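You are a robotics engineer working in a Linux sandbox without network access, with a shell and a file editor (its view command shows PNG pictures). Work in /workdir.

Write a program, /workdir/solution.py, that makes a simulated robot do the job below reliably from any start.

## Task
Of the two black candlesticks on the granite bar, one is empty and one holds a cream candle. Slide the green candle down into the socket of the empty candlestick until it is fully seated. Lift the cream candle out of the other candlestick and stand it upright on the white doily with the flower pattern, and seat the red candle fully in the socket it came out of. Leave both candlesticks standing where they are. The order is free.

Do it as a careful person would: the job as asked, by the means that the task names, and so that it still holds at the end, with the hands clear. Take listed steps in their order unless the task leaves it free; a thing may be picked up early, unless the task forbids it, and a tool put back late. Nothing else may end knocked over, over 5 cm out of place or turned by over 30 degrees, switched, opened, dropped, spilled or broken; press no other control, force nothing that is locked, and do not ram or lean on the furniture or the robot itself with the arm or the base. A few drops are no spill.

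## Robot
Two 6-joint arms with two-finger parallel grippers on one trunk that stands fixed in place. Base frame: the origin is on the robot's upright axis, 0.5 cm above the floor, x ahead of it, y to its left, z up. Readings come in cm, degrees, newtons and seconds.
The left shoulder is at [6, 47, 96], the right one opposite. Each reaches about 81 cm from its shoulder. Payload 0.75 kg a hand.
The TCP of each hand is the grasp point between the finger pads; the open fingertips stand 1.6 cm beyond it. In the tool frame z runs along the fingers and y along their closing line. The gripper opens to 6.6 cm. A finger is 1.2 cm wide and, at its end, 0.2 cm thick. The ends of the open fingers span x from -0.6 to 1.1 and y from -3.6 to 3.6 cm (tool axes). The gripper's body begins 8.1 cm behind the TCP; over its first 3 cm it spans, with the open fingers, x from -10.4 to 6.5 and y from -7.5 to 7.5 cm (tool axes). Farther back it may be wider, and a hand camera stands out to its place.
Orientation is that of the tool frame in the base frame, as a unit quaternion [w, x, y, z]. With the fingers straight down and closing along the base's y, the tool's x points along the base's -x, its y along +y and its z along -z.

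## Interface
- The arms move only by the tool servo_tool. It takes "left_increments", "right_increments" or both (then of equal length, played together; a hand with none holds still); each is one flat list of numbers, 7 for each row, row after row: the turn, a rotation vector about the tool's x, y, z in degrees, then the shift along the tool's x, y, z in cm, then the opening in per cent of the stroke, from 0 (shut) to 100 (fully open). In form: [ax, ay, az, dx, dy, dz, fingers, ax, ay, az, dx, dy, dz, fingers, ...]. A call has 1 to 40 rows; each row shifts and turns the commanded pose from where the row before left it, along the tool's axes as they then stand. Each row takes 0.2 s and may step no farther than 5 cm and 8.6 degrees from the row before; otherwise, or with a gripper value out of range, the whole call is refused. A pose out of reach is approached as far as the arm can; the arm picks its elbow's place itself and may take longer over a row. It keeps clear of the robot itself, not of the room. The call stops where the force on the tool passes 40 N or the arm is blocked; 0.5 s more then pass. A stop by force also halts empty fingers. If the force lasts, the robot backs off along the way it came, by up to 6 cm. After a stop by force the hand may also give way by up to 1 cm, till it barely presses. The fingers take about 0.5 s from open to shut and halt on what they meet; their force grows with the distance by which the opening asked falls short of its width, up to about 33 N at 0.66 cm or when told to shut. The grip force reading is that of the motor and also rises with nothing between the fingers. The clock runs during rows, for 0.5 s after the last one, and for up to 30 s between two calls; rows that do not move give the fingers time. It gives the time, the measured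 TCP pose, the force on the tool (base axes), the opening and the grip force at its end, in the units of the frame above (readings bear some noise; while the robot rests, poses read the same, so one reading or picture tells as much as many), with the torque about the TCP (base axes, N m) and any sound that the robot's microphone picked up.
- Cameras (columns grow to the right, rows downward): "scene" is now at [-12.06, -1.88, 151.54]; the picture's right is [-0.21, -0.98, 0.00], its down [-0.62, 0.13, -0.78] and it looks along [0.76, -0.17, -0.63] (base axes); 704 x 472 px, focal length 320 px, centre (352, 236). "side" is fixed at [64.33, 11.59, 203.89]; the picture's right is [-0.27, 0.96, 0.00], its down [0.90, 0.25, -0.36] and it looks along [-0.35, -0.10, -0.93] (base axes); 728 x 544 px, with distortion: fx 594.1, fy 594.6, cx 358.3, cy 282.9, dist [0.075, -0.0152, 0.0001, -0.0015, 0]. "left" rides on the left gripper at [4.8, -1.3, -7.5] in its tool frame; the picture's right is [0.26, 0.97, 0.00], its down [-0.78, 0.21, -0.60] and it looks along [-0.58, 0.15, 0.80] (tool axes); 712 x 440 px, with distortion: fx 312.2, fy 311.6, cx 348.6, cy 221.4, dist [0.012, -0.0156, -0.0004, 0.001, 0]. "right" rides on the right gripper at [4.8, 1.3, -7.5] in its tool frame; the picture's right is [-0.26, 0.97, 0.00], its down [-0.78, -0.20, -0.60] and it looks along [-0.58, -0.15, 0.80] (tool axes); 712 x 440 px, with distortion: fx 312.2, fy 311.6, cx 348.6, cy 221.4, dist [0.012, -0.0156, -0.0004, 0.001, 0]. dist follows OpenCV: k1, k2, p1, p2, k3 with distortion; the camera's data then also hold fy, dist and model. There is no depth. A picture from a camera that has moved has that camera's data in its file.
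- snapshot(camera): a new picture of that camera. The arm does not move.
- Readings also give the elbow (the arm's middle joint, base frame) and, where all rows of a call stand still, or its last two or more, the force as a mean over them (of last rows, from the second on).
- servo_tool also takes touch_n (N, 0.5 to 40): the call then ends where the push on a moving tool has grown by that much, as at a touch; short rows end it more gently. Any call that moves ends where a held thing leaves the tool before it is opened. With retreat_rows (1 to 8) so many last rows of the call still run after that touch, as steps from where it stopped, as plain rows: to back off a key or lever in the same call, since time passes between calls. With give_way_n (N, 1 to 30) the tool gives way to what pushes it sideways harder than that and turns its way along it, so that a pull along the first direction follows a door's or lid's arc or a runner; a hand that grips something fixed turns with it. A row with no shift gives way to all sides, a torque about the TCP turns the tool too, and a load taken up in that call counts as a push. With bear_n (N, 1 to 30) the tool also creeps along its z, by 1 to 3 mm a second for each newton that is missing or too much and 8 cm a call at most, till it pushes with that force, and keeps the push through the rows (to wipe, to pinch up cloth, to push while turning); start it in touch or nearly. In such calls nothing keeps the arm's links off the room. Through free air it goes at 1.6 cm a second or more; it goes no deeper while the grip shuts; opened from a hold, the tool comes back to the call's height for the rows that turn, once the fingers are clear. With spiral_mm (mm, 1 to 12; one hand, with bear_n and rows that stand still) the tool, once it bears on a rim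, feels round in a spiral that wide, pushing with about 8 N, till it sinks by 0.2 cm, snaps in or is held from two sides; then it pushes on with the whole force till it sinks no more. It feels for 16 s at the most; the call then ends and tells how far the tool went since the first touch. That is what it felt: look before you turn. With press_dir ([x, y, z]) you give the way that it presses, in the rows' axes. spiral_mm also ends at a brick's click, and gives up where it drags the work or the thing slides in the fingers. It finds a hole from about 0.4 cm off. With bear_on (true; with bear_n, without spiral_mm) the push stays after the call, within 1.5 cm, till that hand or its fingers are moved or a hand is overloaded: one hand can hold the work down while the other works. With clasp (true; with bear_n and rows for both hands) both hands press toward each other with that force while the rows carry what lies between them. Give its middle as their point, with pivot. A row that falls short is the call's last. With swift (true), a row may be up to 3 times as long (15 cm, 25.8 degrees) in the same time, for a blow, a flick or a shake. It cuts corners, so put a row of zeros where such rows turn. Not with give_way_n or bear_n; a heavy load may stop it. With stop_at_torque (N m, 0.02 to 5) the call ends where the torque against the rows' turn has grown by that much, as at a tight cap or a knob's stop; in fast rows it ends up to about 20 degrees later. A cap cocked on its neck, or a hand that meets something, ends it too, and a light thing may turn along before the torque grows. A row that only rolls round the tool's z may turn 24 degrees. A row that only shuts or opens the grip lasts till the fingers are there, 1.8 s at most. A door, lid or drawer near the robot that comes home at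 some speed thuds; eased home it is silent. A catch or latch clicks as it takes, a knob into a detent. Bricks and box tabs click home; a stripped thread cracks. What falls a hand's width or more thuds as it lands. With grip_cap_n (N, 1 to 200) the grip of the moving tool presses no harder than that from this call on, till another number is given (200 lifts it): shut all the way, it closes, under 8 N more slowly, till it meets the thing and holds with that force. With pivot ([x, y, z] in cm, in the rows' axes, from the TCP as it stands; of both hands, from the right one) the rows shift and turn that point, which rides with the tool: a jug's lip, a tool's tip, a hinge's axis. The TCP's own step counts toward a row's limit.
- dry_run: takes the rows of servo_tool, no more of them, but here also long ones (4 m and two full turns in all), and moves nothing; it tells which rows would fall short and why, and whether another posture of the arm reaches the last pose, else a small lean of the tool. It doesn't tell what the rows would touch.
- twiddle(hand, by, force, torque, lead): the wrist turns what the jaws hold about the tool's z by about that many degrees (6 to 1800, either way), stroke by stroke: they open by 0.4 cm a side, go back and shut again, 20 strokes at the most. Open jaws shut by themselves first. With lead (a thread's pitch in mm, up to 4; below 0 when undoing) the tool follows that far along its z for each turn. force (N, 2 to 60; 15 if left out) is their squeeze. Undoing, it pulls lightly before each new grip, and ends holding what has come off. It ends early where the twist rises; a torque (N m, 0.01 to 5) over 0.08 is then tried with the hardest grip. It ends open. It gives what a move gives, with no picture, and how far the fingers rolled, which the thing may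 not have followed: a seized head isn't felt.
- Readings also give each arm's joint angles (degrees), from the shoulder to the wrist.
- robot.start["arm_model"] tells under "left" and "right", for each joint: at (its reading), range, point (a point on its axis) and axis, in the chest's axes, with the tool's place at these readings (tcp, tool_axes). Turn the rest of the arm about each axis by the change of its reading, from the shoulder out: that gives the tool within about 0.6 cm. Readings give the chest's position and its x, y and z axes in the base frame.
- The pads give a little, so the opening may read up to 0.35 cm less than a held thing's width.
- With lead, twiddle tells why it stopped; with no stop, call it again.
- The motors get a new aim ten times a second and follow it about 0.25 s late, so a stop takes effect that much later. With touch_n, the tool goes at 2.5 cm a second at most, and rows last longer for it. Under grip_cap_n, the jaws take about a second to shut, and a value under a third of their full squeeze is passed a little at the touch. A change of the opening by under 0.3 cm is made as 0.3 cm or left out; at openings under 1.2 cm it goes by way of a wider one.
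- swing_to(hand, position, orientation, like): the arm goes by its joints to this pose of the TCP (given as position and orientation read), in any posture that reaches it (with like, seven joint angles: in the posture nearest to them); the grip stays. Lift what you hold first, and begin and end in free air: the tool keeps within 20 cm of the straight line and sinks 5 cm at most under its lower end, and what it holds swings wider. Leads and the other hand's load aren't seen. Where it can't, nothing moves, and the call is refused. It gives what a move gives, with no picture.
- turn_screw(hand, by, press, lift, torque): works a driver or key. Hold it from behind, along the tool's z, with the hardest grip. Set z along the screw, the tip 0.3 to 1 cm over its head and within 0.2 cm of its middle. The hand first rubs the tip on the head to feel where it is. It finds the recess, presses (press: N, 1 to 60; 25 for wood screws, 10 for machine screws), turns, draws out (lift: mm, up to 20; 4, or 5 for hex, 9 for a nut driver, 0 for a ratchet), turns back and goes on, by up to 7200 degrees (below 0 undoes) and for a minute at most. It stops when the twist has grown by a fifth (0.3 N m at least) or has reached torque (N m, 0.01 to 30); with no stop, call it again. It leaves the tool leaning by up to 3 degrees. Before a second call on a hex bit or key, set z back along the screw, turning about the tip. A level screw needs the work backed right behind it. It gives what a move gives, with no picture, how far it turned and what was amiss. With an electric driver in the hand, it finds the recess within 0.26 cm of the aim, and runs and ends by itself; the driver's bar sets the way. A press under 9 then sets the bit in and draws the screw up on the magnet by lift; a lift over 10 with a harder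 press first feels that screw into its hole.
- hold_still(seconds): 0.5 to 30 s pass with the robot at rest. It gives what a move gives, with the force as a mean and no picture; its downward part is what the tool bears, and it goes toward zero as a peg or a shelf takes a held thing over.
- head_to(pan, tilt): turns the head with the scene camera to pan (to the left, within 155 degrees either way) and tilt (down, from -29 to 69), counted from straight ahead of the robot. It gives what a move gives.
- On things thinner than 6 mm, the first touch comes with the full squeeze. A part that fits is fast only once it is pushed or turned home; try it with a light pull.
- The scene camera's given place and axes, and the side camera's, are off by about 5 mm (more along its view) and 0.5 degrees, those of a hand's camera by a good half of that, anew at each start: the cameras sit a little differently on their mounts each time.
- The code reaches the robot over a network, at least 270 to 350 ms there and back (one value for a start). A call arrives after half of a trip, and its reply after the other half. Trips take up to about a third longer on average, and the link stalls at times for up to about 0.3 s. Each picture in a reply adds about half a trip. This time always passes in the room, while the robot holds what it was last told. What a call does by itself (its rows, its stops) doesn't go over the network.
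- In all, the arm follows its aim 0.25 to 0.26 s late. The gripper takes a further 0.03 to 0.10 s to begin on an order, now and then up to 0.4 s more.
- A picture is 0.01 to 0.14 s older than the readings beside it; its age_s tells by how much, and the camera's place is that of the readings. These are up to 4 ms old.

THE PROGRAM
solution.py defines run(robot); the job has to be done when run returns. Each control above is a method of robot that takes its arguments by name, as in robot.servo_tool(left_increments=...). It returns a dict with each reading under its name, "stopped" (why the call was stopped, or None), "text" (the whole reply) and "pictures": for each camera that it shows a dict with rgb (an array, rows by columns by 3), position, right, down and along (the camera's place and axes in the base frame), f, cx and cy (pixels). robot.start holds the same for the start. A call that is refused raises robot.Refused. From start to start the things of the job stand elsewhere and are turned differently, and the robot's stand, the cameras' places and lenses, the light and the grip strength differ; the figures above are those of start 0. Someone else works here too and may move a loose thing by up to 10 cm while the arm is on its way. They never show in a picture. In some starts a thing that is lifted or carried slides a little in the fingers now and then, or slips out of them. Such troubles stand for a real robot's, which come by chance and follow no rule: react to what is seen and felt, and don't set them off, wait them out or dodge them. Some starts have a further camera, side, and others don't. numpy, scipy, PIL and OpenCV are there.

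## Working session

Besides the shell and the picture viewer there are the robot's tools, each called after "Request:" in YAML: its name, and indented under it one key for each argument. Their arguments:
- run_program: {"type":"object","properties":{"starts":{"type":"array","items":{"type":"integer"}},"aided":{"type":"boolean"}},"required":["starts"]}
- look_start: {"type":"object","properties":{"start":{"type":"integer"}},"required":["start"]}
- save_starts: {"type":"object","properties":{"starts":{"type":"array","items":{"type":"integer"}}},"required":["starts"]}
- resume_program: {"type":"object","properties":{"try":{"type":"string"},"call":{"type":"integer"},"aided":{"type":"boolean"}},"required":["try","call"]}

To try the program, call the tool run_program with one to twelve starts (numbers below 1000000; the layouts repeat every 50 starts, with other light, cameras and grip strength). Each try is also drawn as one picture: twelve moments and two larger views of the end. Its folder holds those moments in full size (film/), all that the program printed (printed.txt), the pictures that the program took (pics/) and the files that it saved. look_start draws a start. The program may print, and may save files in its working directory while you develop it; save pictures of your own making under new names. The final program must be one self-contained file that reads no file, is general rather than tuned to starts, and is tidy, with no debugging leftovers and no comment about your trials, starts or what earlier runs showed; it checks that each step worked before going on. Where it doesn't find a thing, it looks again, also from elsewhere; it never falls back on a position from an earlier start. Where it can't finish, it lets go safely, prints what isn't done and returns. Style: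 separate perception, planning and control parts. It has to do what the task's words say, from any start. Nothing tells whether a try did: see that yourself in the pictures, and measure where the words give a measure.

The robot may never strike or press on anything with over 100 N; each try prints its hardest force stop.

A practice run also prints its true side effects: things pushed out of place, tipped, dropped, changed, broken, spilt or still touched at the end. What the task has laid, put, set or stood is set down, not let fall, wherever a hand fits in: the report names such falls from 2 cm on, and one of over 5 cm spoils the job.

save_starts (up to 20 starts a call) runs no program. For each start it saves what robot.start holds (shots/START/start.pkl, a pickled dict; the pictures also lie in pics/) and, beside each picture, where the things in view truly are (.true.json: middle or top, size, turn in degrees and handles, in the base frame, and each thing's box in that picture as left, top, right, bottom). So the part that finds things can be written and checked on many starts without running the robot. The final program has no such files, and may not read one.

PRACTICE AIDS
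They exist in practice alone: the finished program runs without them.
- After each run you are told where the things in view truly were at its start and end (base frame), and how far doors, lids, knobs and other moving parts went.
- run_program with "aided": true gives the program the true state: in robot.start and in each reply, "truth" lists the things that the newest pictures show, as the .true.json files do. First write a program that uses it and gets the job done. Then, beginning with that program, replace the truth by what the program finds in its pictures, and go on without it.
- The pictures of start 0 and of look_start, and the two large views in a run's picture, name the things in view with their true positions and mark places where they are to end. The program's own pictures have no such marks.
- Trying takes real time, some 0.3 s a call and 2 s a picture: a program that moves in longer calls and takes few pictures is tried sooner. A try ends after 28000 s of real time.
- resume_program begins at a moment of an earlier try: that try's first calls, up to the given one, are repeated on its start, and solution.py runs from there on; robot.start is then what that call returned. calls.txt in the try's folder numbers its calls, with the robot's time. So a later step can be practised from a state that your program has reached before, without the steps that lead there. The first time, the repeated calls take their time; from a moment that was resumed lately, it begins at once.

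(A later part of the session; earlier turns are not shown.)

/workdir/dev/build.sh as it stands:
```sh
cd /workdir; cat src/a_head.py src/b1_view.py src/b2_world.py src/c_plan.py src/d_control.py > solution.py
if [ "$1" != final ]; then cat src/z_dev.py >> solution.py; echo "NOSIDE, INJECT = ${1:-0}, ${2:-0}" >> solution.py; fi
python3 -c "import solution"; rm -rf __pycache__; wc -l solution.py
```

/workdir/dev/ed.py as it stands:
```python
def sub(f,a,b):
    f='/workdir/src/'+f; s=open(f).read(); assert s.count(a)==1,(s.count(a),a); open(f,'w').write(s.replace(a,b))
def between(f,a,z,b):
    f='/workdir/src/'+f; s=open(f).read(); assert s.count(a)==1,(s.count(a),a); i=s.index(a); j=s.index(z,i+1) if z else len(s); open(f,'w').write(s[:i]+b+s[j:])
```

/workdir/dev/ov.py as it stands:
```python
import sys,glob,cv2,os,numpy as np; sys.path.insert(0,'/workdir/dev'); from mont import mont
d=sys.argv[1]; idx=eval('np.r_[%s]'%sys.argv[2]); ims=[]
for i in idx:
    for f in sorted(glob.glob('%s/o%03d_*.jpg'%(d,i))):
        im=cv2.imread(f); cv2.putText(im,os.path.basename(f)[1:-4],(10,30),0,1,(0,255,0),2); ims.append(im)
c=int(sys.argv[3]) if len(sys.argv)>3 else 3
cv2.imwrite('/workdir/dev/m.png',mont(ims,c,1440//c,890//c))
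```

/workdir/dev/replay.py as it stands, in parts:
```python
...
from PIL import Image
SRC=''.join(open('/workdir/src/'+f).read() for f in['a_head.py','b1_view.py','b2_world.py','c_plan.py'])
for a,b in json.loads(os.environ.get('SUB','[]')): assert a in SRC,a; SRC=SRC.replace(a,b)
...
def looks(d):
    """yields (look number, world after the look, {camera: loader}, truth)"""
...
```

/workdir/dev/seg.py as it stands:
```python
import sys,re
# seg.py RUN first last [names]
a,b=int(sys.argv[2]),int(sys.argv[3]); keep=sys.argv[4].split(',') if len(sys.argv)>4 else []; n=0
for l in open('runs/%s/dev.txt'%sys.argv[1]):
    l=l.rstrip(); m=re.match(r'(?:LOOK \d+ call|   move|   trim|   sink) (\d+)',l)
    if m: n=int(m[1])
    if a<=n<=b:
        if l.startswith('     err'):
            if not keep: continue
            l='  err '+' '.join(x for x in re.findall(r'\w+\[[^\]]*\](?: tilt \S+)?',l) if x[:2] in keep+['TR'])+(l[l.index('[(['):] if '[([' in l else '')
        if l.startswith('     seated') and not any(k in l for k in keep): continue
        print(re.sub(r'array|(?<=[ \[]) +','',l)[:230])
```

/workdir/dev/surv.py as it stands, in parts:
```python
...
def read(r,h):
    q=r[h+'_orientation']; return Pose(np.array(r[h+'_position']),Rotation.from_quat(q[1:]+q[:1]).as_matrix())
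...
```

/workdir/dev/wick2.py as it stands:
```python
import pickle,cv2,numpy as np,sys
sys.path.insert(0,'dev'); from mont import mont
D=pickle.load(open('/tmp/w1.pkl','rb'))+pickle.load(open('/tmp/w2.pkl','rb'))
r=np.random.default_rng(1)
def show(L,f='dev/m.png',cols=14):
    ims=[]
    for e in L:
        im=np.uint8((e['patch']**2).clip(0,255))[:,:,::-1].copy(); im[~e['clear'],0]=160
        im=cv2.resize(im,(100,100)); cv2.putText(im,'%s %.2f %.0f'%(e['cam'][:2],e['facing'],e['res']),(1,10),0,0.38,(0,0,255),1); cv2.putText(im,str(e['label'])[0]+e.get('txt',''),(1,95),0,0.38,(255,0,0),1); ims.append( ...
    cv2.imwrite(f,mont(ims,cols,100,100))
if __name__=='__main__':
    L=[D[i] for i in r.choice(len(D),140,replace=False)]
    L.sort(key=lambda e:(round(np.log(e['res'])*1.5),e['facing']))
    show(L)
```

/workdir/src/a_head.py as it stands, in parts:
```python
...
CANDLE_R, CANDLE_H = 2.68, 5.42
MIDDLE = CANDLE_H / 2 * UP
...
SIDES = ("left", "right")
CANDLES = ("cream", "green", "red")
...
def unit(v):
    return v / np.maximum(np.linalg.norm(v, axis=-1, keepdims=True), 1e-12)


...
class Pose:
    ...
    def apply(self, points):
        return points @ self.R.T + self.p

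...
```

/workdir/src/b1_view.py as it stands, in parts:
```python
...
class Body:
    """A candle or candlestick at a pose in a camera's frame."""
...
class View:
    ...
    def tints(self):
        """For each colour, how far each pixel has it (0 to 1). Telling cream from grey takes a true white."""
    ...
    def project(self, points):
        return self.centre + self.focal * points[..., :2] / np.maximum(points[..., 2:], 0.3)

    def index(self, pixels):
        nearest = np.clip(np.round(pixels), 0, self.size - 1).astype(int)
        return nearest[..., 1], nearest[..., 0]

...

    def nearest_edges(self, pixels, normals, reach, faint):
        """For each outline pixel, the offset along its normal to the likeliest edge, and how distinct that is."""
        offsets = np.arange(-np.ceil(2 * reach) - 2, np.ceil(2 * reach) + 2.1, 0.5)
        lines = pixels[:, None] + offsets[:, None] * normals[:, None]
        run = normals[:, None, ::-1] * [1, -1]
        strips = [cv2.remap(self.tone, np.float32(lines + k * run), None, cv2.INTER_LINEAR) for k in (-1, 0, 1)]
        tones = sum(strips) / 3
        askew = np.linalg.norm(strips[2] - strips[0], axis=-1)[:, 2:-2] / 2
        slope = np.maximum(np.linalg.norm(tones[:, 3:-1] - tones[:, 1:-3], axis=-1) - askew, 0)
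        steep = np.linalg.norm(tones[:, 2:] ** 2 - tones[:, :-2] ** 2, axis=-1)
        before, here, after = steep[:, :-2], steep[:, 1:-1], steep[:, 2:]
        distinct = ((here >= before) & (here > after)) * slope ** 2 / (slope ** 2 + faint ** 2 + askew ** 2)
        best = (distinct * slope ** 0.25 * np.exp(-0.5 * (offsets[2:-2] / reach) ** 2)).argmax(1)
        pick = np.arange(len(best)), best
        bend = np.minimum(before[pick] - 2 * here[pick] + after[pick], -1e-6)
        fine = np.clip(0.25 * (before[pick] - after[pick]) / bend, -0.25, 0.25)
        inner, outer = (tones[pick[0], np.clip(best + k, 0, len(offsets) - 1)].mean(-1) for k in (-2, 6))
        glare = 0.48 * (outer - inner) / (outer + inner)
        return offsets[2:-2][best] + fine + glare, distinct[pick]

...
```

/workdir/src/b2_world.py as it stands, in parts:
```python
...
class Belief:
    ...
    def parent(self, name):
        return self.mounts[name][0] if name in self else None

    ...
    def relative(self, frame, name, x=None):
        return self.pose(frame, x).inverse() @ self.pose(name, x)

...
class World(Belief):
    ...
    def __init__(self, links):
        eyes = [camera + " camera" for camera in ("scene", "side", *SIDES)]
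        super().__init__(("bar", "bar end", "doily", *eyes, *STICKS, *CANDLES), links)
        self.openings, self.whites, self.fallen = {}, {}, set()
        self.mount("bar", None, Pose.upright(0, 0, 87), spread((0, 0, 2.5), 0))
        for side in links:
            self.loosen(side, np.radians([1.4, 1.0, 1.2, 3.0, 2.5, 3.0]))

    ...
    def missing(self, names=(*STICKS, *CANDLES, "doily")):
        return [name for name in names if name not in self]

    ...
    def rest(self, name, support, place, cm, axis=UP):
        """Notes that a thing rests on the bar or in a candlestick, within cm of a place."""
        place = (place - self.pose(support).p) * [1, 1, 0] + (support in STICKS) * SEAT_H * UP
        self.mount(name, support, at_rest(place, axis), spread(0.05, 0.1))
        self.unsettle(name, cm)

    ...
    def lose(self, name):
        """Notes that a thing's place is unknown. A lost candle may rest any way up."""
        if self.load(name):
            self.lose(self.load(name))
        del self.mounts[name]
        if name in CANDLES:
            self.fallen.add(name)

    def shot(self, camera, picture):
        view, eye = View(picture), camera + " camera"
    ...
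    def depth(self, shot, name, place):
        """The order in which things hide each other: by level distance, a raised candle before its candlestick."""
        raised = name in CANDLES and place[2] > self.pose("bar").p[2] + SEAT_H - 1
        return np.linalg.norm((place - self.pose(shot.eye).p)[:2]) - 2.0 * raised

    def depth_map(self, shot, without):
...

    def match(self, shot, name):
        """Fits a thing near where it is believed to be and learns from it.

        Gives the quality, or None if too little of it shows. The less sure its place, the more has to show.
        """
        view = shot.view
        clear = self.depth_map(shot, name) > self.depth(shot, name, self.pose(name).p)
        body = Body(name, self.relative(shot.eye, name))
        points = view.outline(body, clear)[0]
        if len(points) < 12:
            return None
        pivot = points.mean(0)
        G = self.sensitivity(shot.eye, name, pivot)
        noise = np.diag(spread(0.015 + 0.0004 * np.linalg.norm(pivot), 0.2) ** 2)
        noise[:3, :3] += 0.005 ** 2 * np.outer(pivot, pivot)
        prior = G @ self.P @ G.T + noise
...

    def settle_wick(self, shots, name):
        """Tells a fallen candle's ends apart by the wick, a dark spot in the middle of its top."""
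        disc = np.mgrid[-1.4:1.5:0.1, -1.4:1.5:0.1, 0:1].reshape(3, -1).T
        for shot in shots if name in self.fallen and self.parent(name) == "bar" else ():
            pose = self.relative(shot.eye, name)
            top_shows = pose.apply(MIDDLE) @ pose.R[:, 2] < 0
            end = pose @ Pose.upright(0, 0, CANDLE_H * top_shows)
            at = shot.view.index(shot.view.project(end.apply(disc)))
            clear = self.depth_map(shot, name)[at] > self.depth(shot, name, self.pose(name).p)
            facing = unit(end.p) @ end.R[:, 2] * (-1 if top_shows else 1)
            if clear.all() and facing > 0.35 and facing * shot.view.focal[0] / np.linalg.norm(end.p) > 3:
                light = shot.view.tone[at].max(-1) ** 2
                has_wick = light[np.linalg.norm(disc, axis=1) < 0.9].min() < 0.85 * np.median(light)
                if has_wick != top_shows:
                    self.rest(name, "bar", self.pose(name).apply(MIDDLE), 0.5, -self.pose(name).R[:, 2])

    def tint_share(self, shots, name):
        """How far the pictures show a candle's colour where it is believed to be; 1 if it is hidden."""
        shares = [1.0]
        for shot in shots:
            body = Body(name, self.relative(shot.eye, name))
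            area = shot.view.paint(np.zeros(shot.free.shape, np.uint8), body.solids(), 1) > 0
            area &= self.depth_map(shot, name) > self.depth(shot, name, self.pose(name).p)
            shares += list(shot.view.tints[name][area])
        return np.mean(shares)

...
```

View /workdir/dev/m.png

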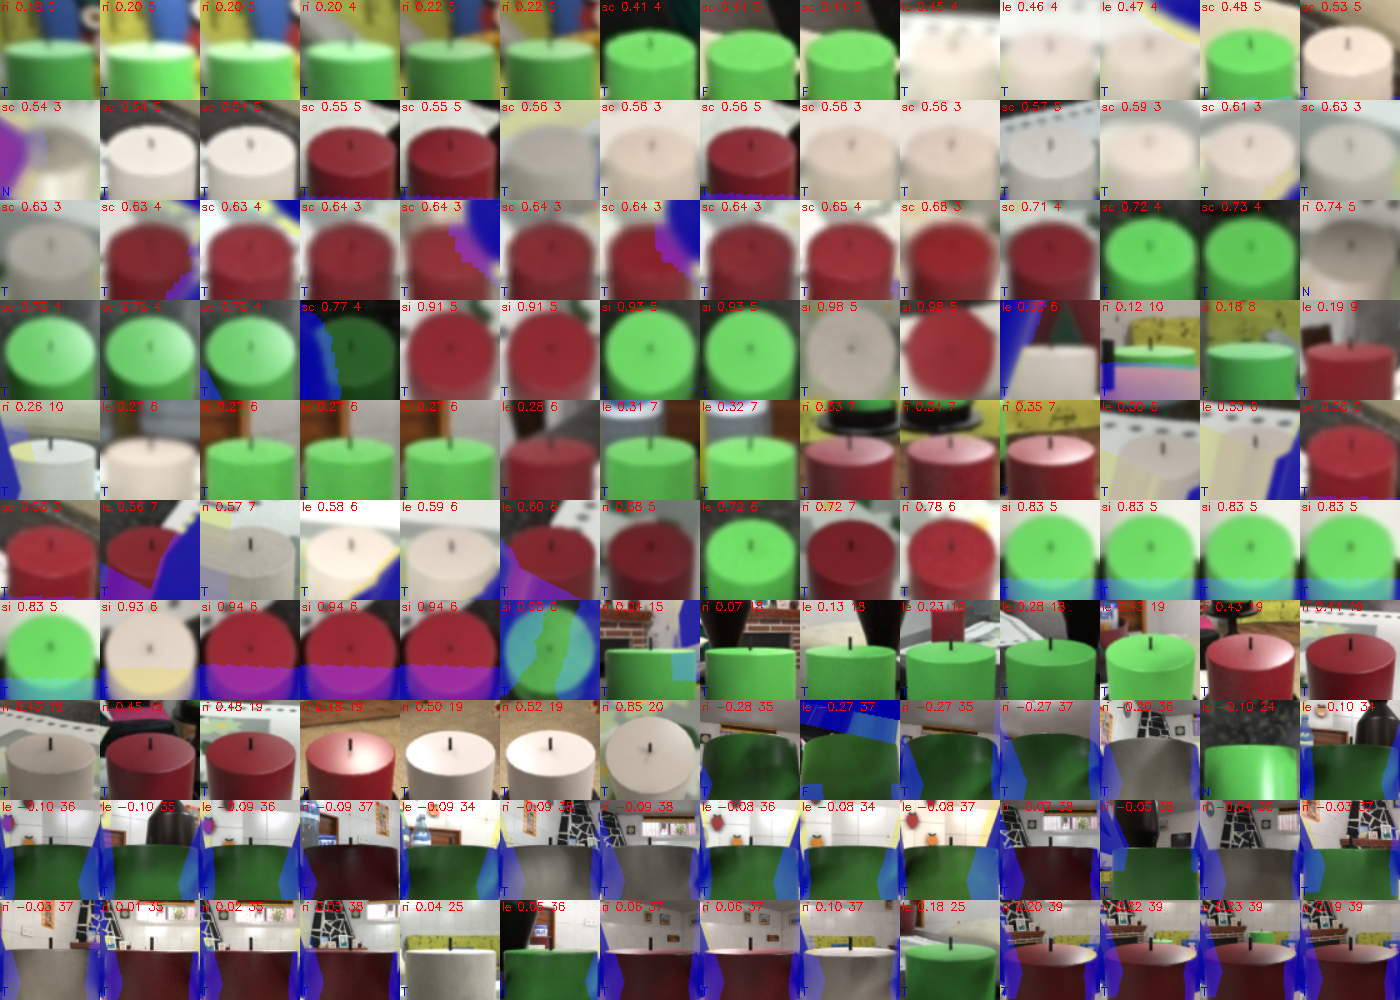

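```bash
cd /workdir && cat > dev/wick3.py <<'E'
exec(open('/workdir/dev/wick2.py').read().split("if __name__")[0])
def measure(e,u0=0):
    L=(e['patch'].max(-1)**2).astype(np.float32)
    top=min(0.5,1.6*e['facing'])
    v,u=np.meshgrid(np.linspace(-0.0,top,6),np.arange(-0.45,0.46,0.075)+u0,indexing='ij')
    def at(A,u): return cv2.remap(A,np.float32((u+3)/0.075),np.float32((3-v)/0.075),cv2.INTER_LINEAR)
    ok=min(at(np.float32(e['clear']),u+k).min() for k in(-0.6,0,0.6))>0.9
    return (1-at(L,u)/np.minimum(at(L,u-0.6),at(L,u+0.6))).max() if ok else None
for e in D:
    e['m']=measure(e) if e['facing']>0.05 else None; e['z']=measure(e,1.3) if e['facing']>0.05 else None
E=[e for e in D if e['m'] is not None]
for f0,f1 in((0.05,0.15),(0.15,0.3),(0.3,0.75),(0.75,1.01)):
  for r0,r1 in((2,3.5),(3.5,4.5),(4.5,6),(6,8),(8,12),(12,22),(22,50)):
    S=[e for e in E if f0<=e['facing']<f1 and r0<=e['res']<r1]
    T=[e['m'] for e in S if e['label']]; F=[e['m'] for e in S if e['label'] is not None and not e['label']]; N=[e['m'] for e in S if e['label'] is None]; Z=[e['z'] for e in S if e['z'] is not None]
    if S: print(f0,f1,r0,r1,'T',len(T),np.percentile(T or [0],[0,5,50,95]).round(2),'F',np.round(F,2),'lying',np.round(N,2),'off',np.percentile(Z or [0],[50,95,100]).round(2))
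L=sorted([e for e in E if e['label']],key=lambda e:e['m']/min(0.5,0.005*e['res']**2))[:42]
for e in L: e['txt']=' %.2f'%e['m']
show(L)
E
python3 dev/wick3.py
```

```text
0.05 0.15 3.5 4.5 T 0 [0. 0. 0. 0.] F [] lying [0.01 0.02] off [-0.07 -0.06 -0.05]
0.05 0.15 4.5 6 T 2 [0.1  0.11 0.18 0.26] F [] lying [0.05] off [-0.01 -0.   -0.  ]
0.05 0.15 6 8 T 8 [0.12 0.15 0.21 0.3 ] F [] lying [] off [-0.01  0.05  0.06]
0.05 0.15 8 12 T 12 [0.08 0.17 0.34 0.43] F [] lying [] off [-0.    0.01  0.01]
0.05 0.15 12 22 T 19 [0.5  0.59 0.72 0.8 ] F [] lying [0.34] off [-0.    0.05  0.05]
0.05 0.15 22 50 T 70 [0.75 0.79 0.83 0.87] F [] lying [] off [0.01 0.24 0.32]
0.15 0.3 3.5 4.5 T 2 [0.12 0.12 0.13 0.13] F [] lying [-0. -0.] off [0.01 0.02 0.02]
0.15 0.3 4.5 6 T 42 [0.08 0.1  0.19 0.26] F [-0. -0.  0.] lying [] off [-0.    0.01  0.08]
0.15 0.3 6 8 T 25 [0.19 0.27 0.3  0.44] F [0.] lying [] off [-0.    0.01  0.03]
0.15 0.3 8 12 T 11 [0.26 0.27 0.36 0.52] F [] lying [] off [-0.    0.19  0.38]
0.15 0.3 12 22 T 25 [0.58 0.66 0.74 0.8 ] F [] lying [0.04] off [0.   0.1  0.12]
0.15 0.3 22 50 T 56 [0.74 0.78 0.82 0.88] F [] lying [0.05] off [0.   0.14 0.32]
0.3 0.75 2 3.5 T 143 [-0.    0.01  0.11  0.17] F [] lying [0.08 0.07 0.06] off [-0.    0.07  0.09]
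0.3 0.75 3.5 4.5 T 248 [-0.01  0.08  0.13  0.21] F [] lying [] off [0.01 0.06 0.13]
0.3 0.75 4.5 6 T 162 [-0.    0.15  0.19  0.36] F [0.   0.01 0.01 0.01 0.   0.01] lying [0.18 0.22 0.1 ] off [-0.    0.01  0.3 ]
0.3 0.75 6 8 T 64 [0.22 0.25 0.34 0.6 ] F [0.] lying [] off [-0.    0.01  0.11]
0.3 0.75 8 12 T 25 [0.42 0.43 0.48 0.62] F [] lying [0.45] off [-0.    0.03  0.03]
0.3 0.75 12 22 T 101 [0.48 0.59 0.71 0.8 ] F [0.01] lying [0.6  0.01] off [-0.    0.02  0.05]
0.3 0.75 22 50 T 28 [0.76 0.76 0.8  0.83] F [] lying [] off [0.   0.04 0.05]
0.75 1.01 3.5 4.5 T 41 [0.08 0.08 0.14 0.24] F [] lying [] off [0.   0.01 0.02]
0.75 1.01 4.5 6 T 107 [0.04 0.05 0.16 0.2 ] F [] lying [] off [-0.01  0.01  0.02]
0.75 1.01 6 8 T 63 [0.12 0.15 0.2  0.36] F [0. 0. 0.] lying [] off [-0.    0.01  0.02]
0.75 1.01 8 12 T 0 [0. 0. 0. 0.] F [] lying [0.49] off [0.01 0.01 0.01]
0.75 1.01 12 22 T 5 [0.61 0.62 0.68 0.72] F [] lying [0.69] off [-0.01  0.01  0.01]
0.75 1.01 22 50 T 0 [0. 0. 0. 0.] F [] lying [0.71 0.79] off [0.01 0.01 0.01]
```

View /workdir/dev/m.png

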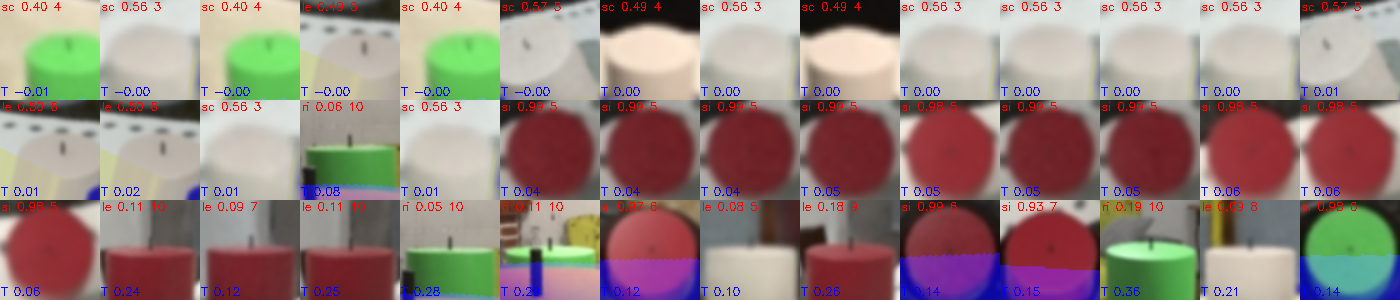

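```bash
cd /workdir && mkdir -p old/v4 && cp src/* old/v4/ && cd dev && cat ed.py && python3 - <<'E'
from ed import *
V='b1_view.py'; W='b2_world.py'
import os
P=lambda f: f if os.path.exists('/workdir/src/'+f) and 'src' in open('ed.py').read() else '../src/'+f
V,W=P(V),P(W)
sub(V,'''    def nearest_edges(self''','''    def wick(self, body, clear):
        """Evidence for (above 0) or against a wick, a thin dark stub, on the candle's end that faces the camera."""
        end = body.foot + np.clip(body.eye_height, 0, CANDLE_H) * body.axis
        grid = np.mgrid[-0.6:0.7:0.6, -0.45:0.5:0.075, -1.5:0.5:0.1, 0:1]
        pixels = self.project(end + (grid[0] + grid[1]) * body.across + grid[2] * body.toward)
        if abs(unit(end) @ body.axis) < 0.12 or not clear[self.index(pixels)].all():
            return 0.0
        left, middle, right = (cv2.remap(self.light, np.float32(p), None, cv2.INTER_LINEAR).max(-1) for p in pixels)
        return (1 - middle / np.minimum(left, right)).max() - min(0.012 * self.focal[0] / np.linalg.norm(end), 0.25)

    def nearest_edges(self''')
between(W,'    def settle_wick(','    def tint_share(','''    def settle_wick(self, shots, name):
        """Tells the ends of a candle that was lost apart by its wick. The most telling view so far decides."""
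        for shot in shots if name in self.wick_evidence and self.parent(name) not in SIDES else ():
            if (self.match(shot, name) or 0) >= self.SEEN:
                pose, body = self.pose(name), Body(name, self.relative(shot.eye, name))
                evidence = shot.view.wick(body, self.clear(shot, name))
                if abs(evidence) > max(self.wick_evidence[name], 0.1 * pose.R[2, 2]):
                    self.wick_evidence[name] = abs(evidence)
                    if (evidence > 0) != (body.eye_height > 0):
                        self.rest(name, self.parent(name), pose.apply(MIDDLE), 0.5, -pose.R[:, 2])

''')
sub(W,'self.openings, self.whites, self.fallen = {}, {}, set()','self.openings, self.whites, self.wick_evidence, self.fallen = {}, {}, {}, set()')
sub(W,'''            self.fallen.add(name)
''','''            self.fallen.add(name)
            self.wick_evidence[name] = 0.0
''')
sub(W,'''    def match(self, shot, name):''','''    def clear(self, shot, name):
        """The mask of where nothing hides a thing."""
        return self.depth_map(shot, name) > self.depth(shot, name, self.pose(name).p)

    def match(self, shot, name):''')
sub(W,'''        view = shot.view
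        clear = self.depth_map(shot, name) > self.depth(shot, name, self.pose(name).p)
''','''        view, clear = shot.view, self.clear(shot, name)
''')
sub(W,'''            area &= self.depth_map(shot, name) > self.depth(shot, name, self.pose(name).p)
            shares += list(shot.view.tints[name][area])''','''            shares += list(shot.view.tints[name][area & self.clear(shot, name)])''')
E
cd /workdir; grep -n "def tint_share\|def settle_wick" src/b2_world.py
cat > dev/wick4.py <<'E'
exec(open('/workdir/dev/replay.py').read())
for d in sys.argv[1:]:
    print(d); lost=set()
    for n,w,pics,truth in looks(d):
        if n>0: lost|=set(w.missing(CANDLES))
        s=[]
        for c in lost:
            if c in w and w.parent(c) not in SIDES:
                T=[t for t in truth if t['name']=='votive candle']
                t=min(T,key=lambda t:np.linalg.norm(t['centre']-w.pose(c).apply(MIDDLE)))
                for cam,load in pics.items():
                    sh=w.shot(cam,load())
                    if (w.match(sh,c) or 0)>=w.SEEN:
                        b=Body(c,w.relative(sh.eye,c)); e=sh.view.wick(b,w.clear(sh,c))
                        if e: s.append('%s/%s %+.2f%s(%d)'%(c[:2],cam[:2],e,(w.pose(c).R[:,2]*np.sign(e*b.eye_height)).round(1),t['tilt']))
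        if s: print(' ',n,*s)
E
(python3 dev/wick4.py runs/015_start21 runs/015_start18 > /tmp/a.txt & python3 dev/wick4.py runs/015_start19 runs/015_start20 >/tmp/b.txt; wait); cat /tmp/a.txt /tmp/b.txt | sed 's/\[ *-\?0\. *-\?0\. *1\.\]/UP/g; s/\[ *-\?0\. *-\?0\. *-1\.\]/DOWN/g' | cut -c1-220
```

```text
def sub(f,a,b):
    f='/workdir/src/'+f; s=open(f).read(); assert s.count(a)==1,(s.count(a),a); open(f,'w').write(s.replace(a,b))
def between(f,a,z,b):
    f='/workdir/src/'+f; s=open(f).read(); assert s.count(a)==1,(s.count(a),a); i=s.index(a); j=s.index(z,i+1) if z else len(s); open(f,'w').write(s[:i]+b+s[j:])
295:    def settle_wick(self, shots, name):
306:    def tint_share(self, shots, name):
runs/015_start21
  16 gr/le -0.14[ 0.1 -1.  -0. ](90)
  17 gr/le -0.17[ 0.1 -1.  -0. ](90)
  25 gr/le -0.21DOWN(180)
  26 gr/sc -0.04DOWN(180)
  31 gr/ri -0.05DOWN(180) gr/sc -0.04DOWN(180)
  32 re/ri +0.13UP(0) re/sc +0.09UP(0) re/si +0.00UP(0) gr/ri -0.06DOWN(180) gr/sc -0.04DOWN(180)
  33 re/sc +0.10UP(0) gr/sc -0.04DOWN(180)
  34 re/ri +0.46UP(0)
  35 re/ri +0.46UP(0)
  36 re/ri +0.54UP(0)
  39 gr/sc -0.05DOWN(180)
  43 re/ri +0.47UP(0) gr/ri -0.09DOWN(180)
  44 re/ri +0.23UP(0) re/sc +0.21UP(0) re/si +0.06UP(0) gr/le -0.07DOWN(180) gr/ri -0.05DOWN(180) gr/sc -0.04DOWN(180)
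runs/015_start18
  27 gr/le +0.16UP(0) gr/sc +0.07UP(0) gr/si +0.05UP(0)
  28 gr/le +0.46UP(0) gr/sc +0.08UP(0)
  29 gr/le +0.54UP(0)
  38 gr/le +0.49UP(0)
  39 gr/sc +0.15UP(0)
  44 gr/ri +0.05UP(0) gr/sc +0.15UP(0) gr/si +0.14UP(0)
  45 re/ri +0.16UP(0) re/sc +0.05UP(0) re/si +0.07UP(0) gr/ri +0.04UP(0) gr/sc +0.15UP(0) gr/si +0.14UP(0)
  46 re/ri +0.45UP(0) re/sc +0.06UP(0) gr/sc +0.15UP(0)
  47 re/ri +0.50UP(0)
  48 re/ri +0.52UP(0)
  49 re/ri +0.55UP(0)
  52 gr/sc +0.17UP(0)
  56 re/ri +0.49UP(0) gr/ri +0.23UP(0)
  57 re/sc +0.11UP(0) re/si +0.13UP(0) gr/le +0.22UP(0) gr/ri +0.07UP(0) gr/sc +0.15UP(0) gr/si +0.14UP(0)
  58 re/sc +0.12UP(0) re/si +0.13UP(0) gr/sc +0.16UP(0) gr/si +0.13UP(0)
  59 re/sc +0.11UP(0) re/si +0.13UP(0) gr/le +0.19UP(0) gr/sc +0.17UP(0) gr/si +0.13UP(0)
  60 re/sc +0.11UP(0) re/si +0.13UP(0) gr/le +0.19UP(0) gr/sc +0.17UP(0) gr/si +0.13UP(0)
  61 re/sc +0.12UP(0) re/si +0.13UP(0) gr/ri +0.02UP(0) gr/sc +0.14UP(0) gr/si +0.14UP(0)
  62 re/sc +0.12UP(0) re/si +0.13UP(0) gr/ri +0.02UP(0) gr/sc +0.14UP(0) gr/si +0.14UP(0)
  63 re/sc +0.10UP(0) re/si +0.12UP(0) gr/le +0.27UP(0) gr/sc +0.15UP(0) gr/si +0.13UP(0)
  64 re/sc +0.10UP(0) re/si +0.12UP(0) gr/le +0.27UP(0) gr/sc +0.15UP(0) gr/si +0.13UP(0)
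  65 re/ri +0.35UP(0) re/sc +0.11UP(0) re/si +0.12UP(0) gr/ri +0.15UP(0) gr/sc +0.15UP(0) gr/si +0.13UP(0)
  66 re/ri +0.35UP(0) re/sc +0.11UP(0) re/si +0.12UP(0) gr/ri +0.15UP(0) gr/sc +0.15UP(0) gr/si +0.13UP(0)
  67 re/sc +0.10UP(0) re/si +0.12UP(0) gr/le +0.20UP(0) gr/sc +0.16UP(0) gr/si +0.13UP(0)
  68 re/sc +0.10UP(0) re/si +0.12UP(0) gr/le +0.20UP(0) gr/sc +0.16UP(0) gr/si +0.13UP(0)
  69 re/sc +0.12UP(0) re/si +0.11UP(0) gr/ri +0.10UP(0) gr/sc +0.16UP(0) gr/si +0.14UP(0)
  70 re/sc +0.12UP(0) re/si +0.11UP(0) gr/ri +0.10UP(0) gr/sc +0.16UP(0) gr/si +0.14UP(0)
  71 re/sc +0.12UP(0) re/si +0.11UP(0) gr/le +0.21UP(0) gr/ri +0.06UP(0) gr/sc +0.15UP(0) gr/si +0.13UP(0)
  72 re/sc +0.12UP(0) re/si +0.12UP(0) gr/sc +0.16UP(0) gr/si +0.14UP(0)
  73 re/sc +0.11UP(0) re/si +0.11UP(0) gr/le +0.22UP(0) gr/sc +0.16UP(0) gr/si +0.13UP(0)
  74 re/sc +0.11UP(0) re/si +0.11UP(0) gr/le +0.22UP(0) gr/sc +0.16UP(0) gr/si +0.13UP(0)
  75 re/sc +0.12UP(0) re/si +0.12UP(0) gr/ri +0.12UP(0) gr/sc +0.16UP(0) gr/si +0.14UP(0)
  76 re/sc +0.12UP(0) re/si +0.12UP(0) gr/ri +0.12UP(0) gr/sc +0.16UP(0) gr/si +0.14UP(0)
  77 re/sc +0.10UP(0) re/si +0.12UP(0) gr/le +0.23UP(0) gr/sc +0.16UP(0) gr/si +0.14UP(0)
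  78 re/sc +0.10UP(0) re/si +0.12UP(0) gr/le +0.23UP(0) gr/sc +0.16UP(0) gr/si +0.14UP(0)
  79 re/ri +0.34UP(0) re/sc +0.12UP(0) re/si +0.11UP(0) gr/ri +0.16UP(0) gr/sc +0.15UP(0) gr/si +0.14UP(0)
  80 re/ri +0.34UP(0) re/sc +0.12UP(0) re/si +0.11UP(0) gr/ri +0.16UP(0) gr/sc +0.15UP(0) gr/si +0.14UP(0)
  81 re/sc +0.13UP(0) re/si +0.11UP(0) gr/le +0.21UP(0) gr/sc +0.16UP(0) gr/si +0.14UP(0)
  82 re/sc +0.13UP(0) re/si +0.11UP(0) gr/le +0.21UP(0) gr/sc +0.16UP(0) gr/si +0.14UP(0)
  83 re/sc +0.12UP(0) re/si +0.11UP(0) gr/ri +0.05UP(0) gr/sc +0.16UP(0) gr/si +0.14UP(0)
  84 re/sc +0.12UP(0) re/si +0.11UP(0) gr/ri +0.05UP(0) gr/sc +0.16UP(0) gr/si +0.14UP(0)
  85 re/sc +0.12UP(0) re/si +0.11UP(0) gr/le +0.20UP(0) gr/ri +0.07UP(0) gr/sc +0.15UP(0) gr/si +0.13UP(0)
runs/015_start19
  7 cr/ri +0.15UP(0) cr/sc +0.08UP(0) cr/si +0.04UP(0)
  8 cr/ri +0.44UP(0) cr/sc +0.07UP(0)
  9 cr/ri +0.53UP(0)
  15 cr/ri +0.49UP(0)
  16 cr/sc -0.03DOWN(0)
  21 cr/sc -0.03DOWN(0) cr/si +0.10UP(0)
  22 cr/sc -0.03DOWN(0) cr/si +0.10UP(0) gr/le +0.04[0.1 1.  0. ](90) gr/sc -0.04[0.1 1.  0. ](90) gr/si -0.01[0.1 1.  0. ](90)
  23 cr/sc -0.03DOWN(0) gr/sc -0.05[0.1 1.  0. ](90)
  28 cr/sc -0.03DOWN(0) cr/si +0.08UP(0)
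  29 cr/sc -0.03DOWN(0)
  34 cr/sc -0.04DOWN(0) gr/sc +0.14UP(0)
  39 gr/sc +0.15UP(0)
  40 cr/ri +0.53UP(0)
  41 cr/ri +0.57UP(0)
  42 cr/ri +0.52UP(0)
  43 cr/ri +0.39UP(0) gr/ri +0.19UP(0)
  44 cr/sc -0.03DOWN(0) cr/si +0.10UP(0) gr/le +0.15UP(0) gr/ri +0.08UP(0) gr/sc +0.15UP(0)
runs/015_start20
  7 cr/sc +0.20UP(0) cr/si +0.14UP(0)
  8 cr/ri +0.42UP(0) cr/sc +0.20UP(0)
  9 cr/ri +0.54UP(0)
  10 cr/ri +0.57UP(0)
  15 cr/ri +0.57UP(0)
  16 cr/le +0.12UP(0) cr/sc +0.13UP(0)
  21 cr/le +0.08UP(0) cr/sc +0.14UP(0) cr/si +0.12UP(0)
  22 cr/le +0.09UP(0) cr/sc +0.14UP(0) cr/si +0.12UP(0) gr/le +0.20UP(0) gr/sc +0.12UP(0) gr/si +0.06UP(0)
  23 cr/sc +0.13UP(0) gr/le +0.48UP(0) gr/sc +0.11UP(0)
  24 gr/le +0.54UP(0)
  28 cr/sc +0.14UP(0)
  32 gr/le +0.53UP(0)
  33 cr/ri +0.30UP(0) cr/sc +0.13UP(0) gr/sc +0.14UP(0)
  34 cr/ri +0.27UP(0)
  38 cr/ri +0.12UP(0) cr/sc +0.13UP(0) cr/si +0.12UP(0) gr/ri +0.10UP(0) gr/sc +0.15UP(0) gr/si +0.13UP(0)
  39 cr/ri +0.12UP(0) cr/sc +0.13UP(0) cr/si +0.12UP(0) re/ri +0.10UP(0) re/sc +0.05UP(0) re/si +0.04UP(0) gr/ri +0.10UP(0) gr/sc +0.15UP(0) gr/si +0.13UP(0)
  40 cr/ri +0.28UP(0) cr/sc +0.13UP(0) re/ri +0.35UP(0) re/sc +0.04UP(0) gr/sc +0.15UP(0)
  41 cr/ri +0.31UP(0) re/ri +0.48UP(0)
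  42 re/ri +0.58UP(0)
  45 gr/sc +0.14UP(0)
  49 re/ri +0.48UP(0) gr/ri +0.25UP(0)
  50 cr/le +0.10UP(0) cr/ri +0.16UP(0) cr/sc +0.13UP(0) cr/si +0.12UP(0) re/sc +0.12UP(0) re/si +0.07UP(0) gr/le +0.23UP(0) gr/ri +0.10UP(0) gr/sc +0.13UP(0) gr/si +0.13UP(0)
```

```bash
cd /workdir && bash dev/build.sh 0 5
```

```text
1503 solution.py
```

Request:
run_program:
  starts: [21,22,23,24]
  aided: true

```text
start 21: the program ran to its end; ended at 309 s after 150 calls; force stops 0; side effects: none; picture: runs/016_start21/film.png
truly, at the start (base frame, cm): votive candle middle [37.9, 4.0, 89.5], turned -61.0 degrees; candlestick socket top [56.0, 14.1, 111.8], turned -141.0 degrees; votive candle middle [43.3, -8.3, 114.7], turned -42.0 degrees; lace doily middle [69.7, -15.7, 86.8], its own corners [[45.2, -14.9, 86.8], [75.4, -38.2, 86.9], [93.2, -16.7, 86.8], [62.9, 6.6, 86.8]], 100% lying open; votive candle middle [55.2, -17.5, 89.5], turned -42.0 degrees; candlestick socket top [43.3, -8.3, 111.8], turned -42.0 degrees; round magnet middle [59.3, -70.9, 121.9], turned -132.0 degrees; souvenir magnet middle [64.0, -65.9, 117.5], turned -132.0 degrees; village magnet middle [64.7, -65.1, 127.1], turned -132.0 degrees; village magnet middle [70.1, -59.1, 122.2], turned -132.0 degrees; village magnet middle [64.1, -65.9, 134.1], turned -132.0 degrees; village magnet middle [69.0, -60.0, 131.4], turned -132.0 degrees; candlestick middle [43.3, -8.3, 100.0], turned -42.0 degrees
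truly, at the end (base frame, cm): votive candle middle [55.9, 14.2, 114.7], turned -12.0 degrees; candlestick socket top [56.0, 14.1, 111.9], turned -141.0 degrees; votive candle middle [72.4, -17.7, 89.5], turned -60.0 degrees; lace doily middle [69.7, -15.7, 86.8], its own corners [[45.2, -15.0, 86.8], [75.5, -38.2, 86.9], [93.2, -16.7, 86.8], [62.9, 6.5, 86.8]], 100% lying open; votive candle middle [43.2, -8.3, 114.7], turned -41.0 degrees; candlestick socket top [43.3, -8.3, 111.9], turned -42.0 degrees; candlestick middle [43.3, -8.3, 100.0], turned -42.0 degrees
[49] SOUND ['heard: thud']
[50] Setback: the candle left the fingers
[107] Setback: the candle left the fingers
[150] Done: the green and red candles are seated and the cream one stands on the doily.
[150] end t=307 cpu=57

start 22: the program ran to its end; ended at 338 s after 179 calls; force stops 0; side effects: none; picture: runs/016_start22/film.png
truly, at the start (base frame, cm): votive candle middle [36.1, -6.2, 89.6], turned 168.0 degrees; candlestick socket top [49.0, 5.4, 112.0], turned -163.0 degrees; votive candle middle [43.1, -17.6, 114.8], turned -42.0 degrees; lace doily middle [69.4, -25.1, 86.9], its own corners [[44.9, -24.3, 86.9], [75.1, -47.7, 87.0], [92.9, -26.2, 86.9], [62.7, -2.9, 86.9]], 100% lying open; votive candle middle [54.9, -26.9, 89.7], turned -42.0 degrees; candlestick socket top [43.1, -17.6, 112.0], turned -42.0 degrees; candlestick middle [43.1, -17.6, 100.2], turned -42.0 degrees; souvenir magnet middle [63.6, -75.3, 117.6], turned -132.0 degrees
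truly, at the end (base frame, cm): votive candle middle [48.9, 5.4, 114.8], turned 174.0 degrees; candlestick socket top [49.0, 5.4, 112.0], turned -163.0 degrees; votive candle middle [66.6, -35.3, 89.7], turned 132.0 degrees; lace doily middle [69.4, -25.1, 86.9], its own corners [[44.9, -24.3, 86.9], [75.1, -47.7, 87.0], [92.9, -26.2, 86.9], [62.7, -2.9, 86.9]], 100% lying open; votive candle middle [43.1, -17.8, 114.8], turned -63.0 degrees; candlestick socket top [43.1, -17.6, 112.0], turned -41.0 degrees; candlestick middle [43.1, -17.6, 100.2], turned -41.0 degrees
[18] Setback: stopped in row 6 (right hand): the held thing left the tool; the commanded pose is now the measured one
[25] Setback: the cream candle isn't as planned for
[29] Setback: cream: not seen where it should be
[35] Setback: cream: not seen where it should be
[39] Setback: cream: not seen where it should be
[43] Setback: cream: not seen where it should be
[47] Setback: the cream candle isn't as planned for
[99] SOUND ['heard: thud']
[100] Setback: the candle left the fingers
[179] Done: the green and red candles are seated and the cream one stands on the doily.
[179] end t=336 cpu=61

start 23: the program ran to its end; ended at 359 s after 185 calls; force stops 0; side effects: none; picture: runs/016_start23/film.png
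truly, at the start (base frame, cm): votive candle middle [37.1, 4.9, 90.1], turned -115.0 degrees; candlestick socket top [50.2, 12.3, 112.5], turned -110.0 degrees; votive candle middle [41.1, -5.1, 115.3], turned -51.0 degrees; lace doily middle [66.6, -19.4, 87.4], its own corners [[42.6, -14.5, 87.4], [68.5, -42.6, 87.5], [89.6, -24.4, 87.4], [63.7, 3.6, 87.4]], 100% lying open; votive candle middle [52.0, -18.7, 90.1], turned -51.0 degrees; candlestick socket top [41.1, -5.1, 112.5], turned -51.0 degrees; flower magnet middle [40.9, -77.2, 117.4], turned -141.0 degrees; village magnet middle [59.6, -62.3, 122.8], turned -141.0 degrees; freezer door middle [42.7, -79.6, 139.0], turned to 0.0 degrees (shut 0.0, open 110.0); candlestick middle [50.2, 12.3, 100.6], turned -110.0 degrees
truly, at the end (base frame, cm): votive candle middle [50.1, 12.4, 115.3], turned -125.0 degrees; candlestick socket top [50.2, 12.3, 112.5], turned -110.0 degrees; votive candle middle [67.0, -19.2, 90.1], turned 39.0 degrees; lace doily middle [66.6, -19.5, 87.4], its own corners [[42.6, -14.7, 87.4], [68.4, -42.7, 87.5], [89.6, -24.6, 87.4], [63.7, 3.5, 87.4]], 100% lying open; votive candle middle [41.2, -5.2, 115.3], turned -32.0 degrees; candlestick socket top [41.1, -5.1, 112.5], turned -51.0 degrees; village magnet middle [58.5, -63.0, 132.0], turned -141.0 degrees; village magnet middle [59.6, -62.3, 122.8], turned -141.0 degrees; village magnet middle [60.1, -61.7, 138.6], turned -141.0 degrees; flower magnet middle [40.9, -77.2, 117.4], turned -141.0 degrees; candlestick middle [50.2, 12.3, 100.6], turned -110.0 degrees; candlestick middle [41.1, -5.1, 100.6], turned -51.0 degrees
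truly, parts that move: freezer door turns from 0 (shut) to 110 (open) degrees: 0 at the start, 0 to 0 on the way, 0 at the end
[20] SOUND ['heard: thud']
[21] Setback: the candle left the fingers
[139] Setback: the candle left the fingers
[185] Done: the green and red candles are seated and the cream one stands on the doily.
[185] end t=356 cpu=59

start 24: the program ran to its end; ended at 369 s after 176 calls; force stops 0; side effects: candle was dropped, not set down; candle was dropped, not set down; picture: runs/016_start24/film.png
truly, at the start (base frame, cm): votive candle middle [25.1, 9.5, 88.9], turned 45.0 degrees; candlestick socket top [43.1, 26.7, 111.3], turned 162.0 degrees; votive candle middle [39.3, 10.7, 114.1], turned 52.0 degrees; lace doily middle [61.9, -4.2, 86.2], its own corners [[37.5, -2.4, 86.2], [66.8, -27.0, 86.3], [85.4, -6.2, 86.2], [56.1, 18.3, 86.2]], 100% lying open; votive candle middle [47.4, -5.4, 89.0], turned -44.0 degrees; candlestick socket top [39.3, 10.7, 111.3], turned 52.0 degrees; flower magnet middle [43.8, -64.9, 116.2], turned -134.0 degrees; round magnet middle [49.2, -59.0, 121.4], turned -134.0 degrees; souvenir magnet middle [54.2, -54.2, 116.9], turned -134.0 degrees; village magnet middle [54.9, -53.4, 126.5], turned -134.0 degrees; candlestick middle [43.1, 26.7, 99.5], turned 162.0 degrees; village magnet middle [54.2, -54.1, 133.6], turned -134.0 degrees; village magnet middle [60.5, -47.6, 121.7], turned -134.0 degrees; village magnet middle [59.4, -48.5, 130.9], turned -134.0 degrees; freezer door middle [46.0, -67.0, 137.9], turned to 0.0 degrees (shut 0.0, open 110.0); village magnet middle [60.9, -47.0, 137.5], turned -134.0 degrees
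truly, at the end (base frame, cm): votive candle middle [43.0, 26.8, 114.1], turned 52.0 degrees; candlestick socket top [43.1, 26.7, 111.3], turned 162.0 degrees; votive candle middle [64.7, -7.3, 89.0], turned 64.0 degrees; lace doily middle [61.9, -4.2, 86.2], its own corners [[37.5, -2.5, 86.2], [66.5, -26.9, 86.3], [85.2, -6.3, 86.2], [56.1, 18.3, 86.2]], 100% lying open; votive candle middle [39.3, 10.9, 114.1], turned -73.0 degrees; candlestick socket top [39.3, 10.7, 111.3], turned 52.0 degrees; round magnet middle [49.2, -59.0, 121.4], turned -134.0 degrees; village magnet middle [54.9, -53.4, 126.5], turned -134.0 degrees; village magnet middle [54.2, -54.1, 133.6], turned -134.0 degrees; flower magnet middle [43.8, -64.9, 116.2], turned -134.0 degrees; souvenir magnet middle [54.2, -54.2, 116.9], turned -134.0 degrees; candlestick middle [43.1, 26.7, 99.5], turned 162.0 degrees; village magnet middle [59.4, -48.5, 130.9], turned -134.0 degrees; village magnet middle [60.5, -47.6, 121.7], turned -134.0 degrees; freezer door middle [46.0, -67.0, 137.9], turned to 0.0 degrees (shut 0.0, open 110.0); round magnet middle [35.0, -73.8, 117.5], turned -134.0 degrees
truly, parts that move: freezer door turns from 0 (shut) to 110 (open) degrees: 0 at the start, 0 to 0 on the way, 0 at the end
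[21] SOUND ['heard: thud']
[22] Setback: the candle left the fingers
[101] SOUND ['heard: thud']
[102] Setback: the candle left the fingers
[176] Done: the green and red candles are seated and the cream one stands on the doily.
[176] end t=366 cpu=64
```

```bash
cd /workdir && python3 dev/seg.py runs/016_start22 4 22 cr 2>/dev/null | cut -c1-230 || cat dev/seg.py; python3 dev/ov.py runs/016_start22 5,7,8,9,10,11 3
```

```text
(no output)
```

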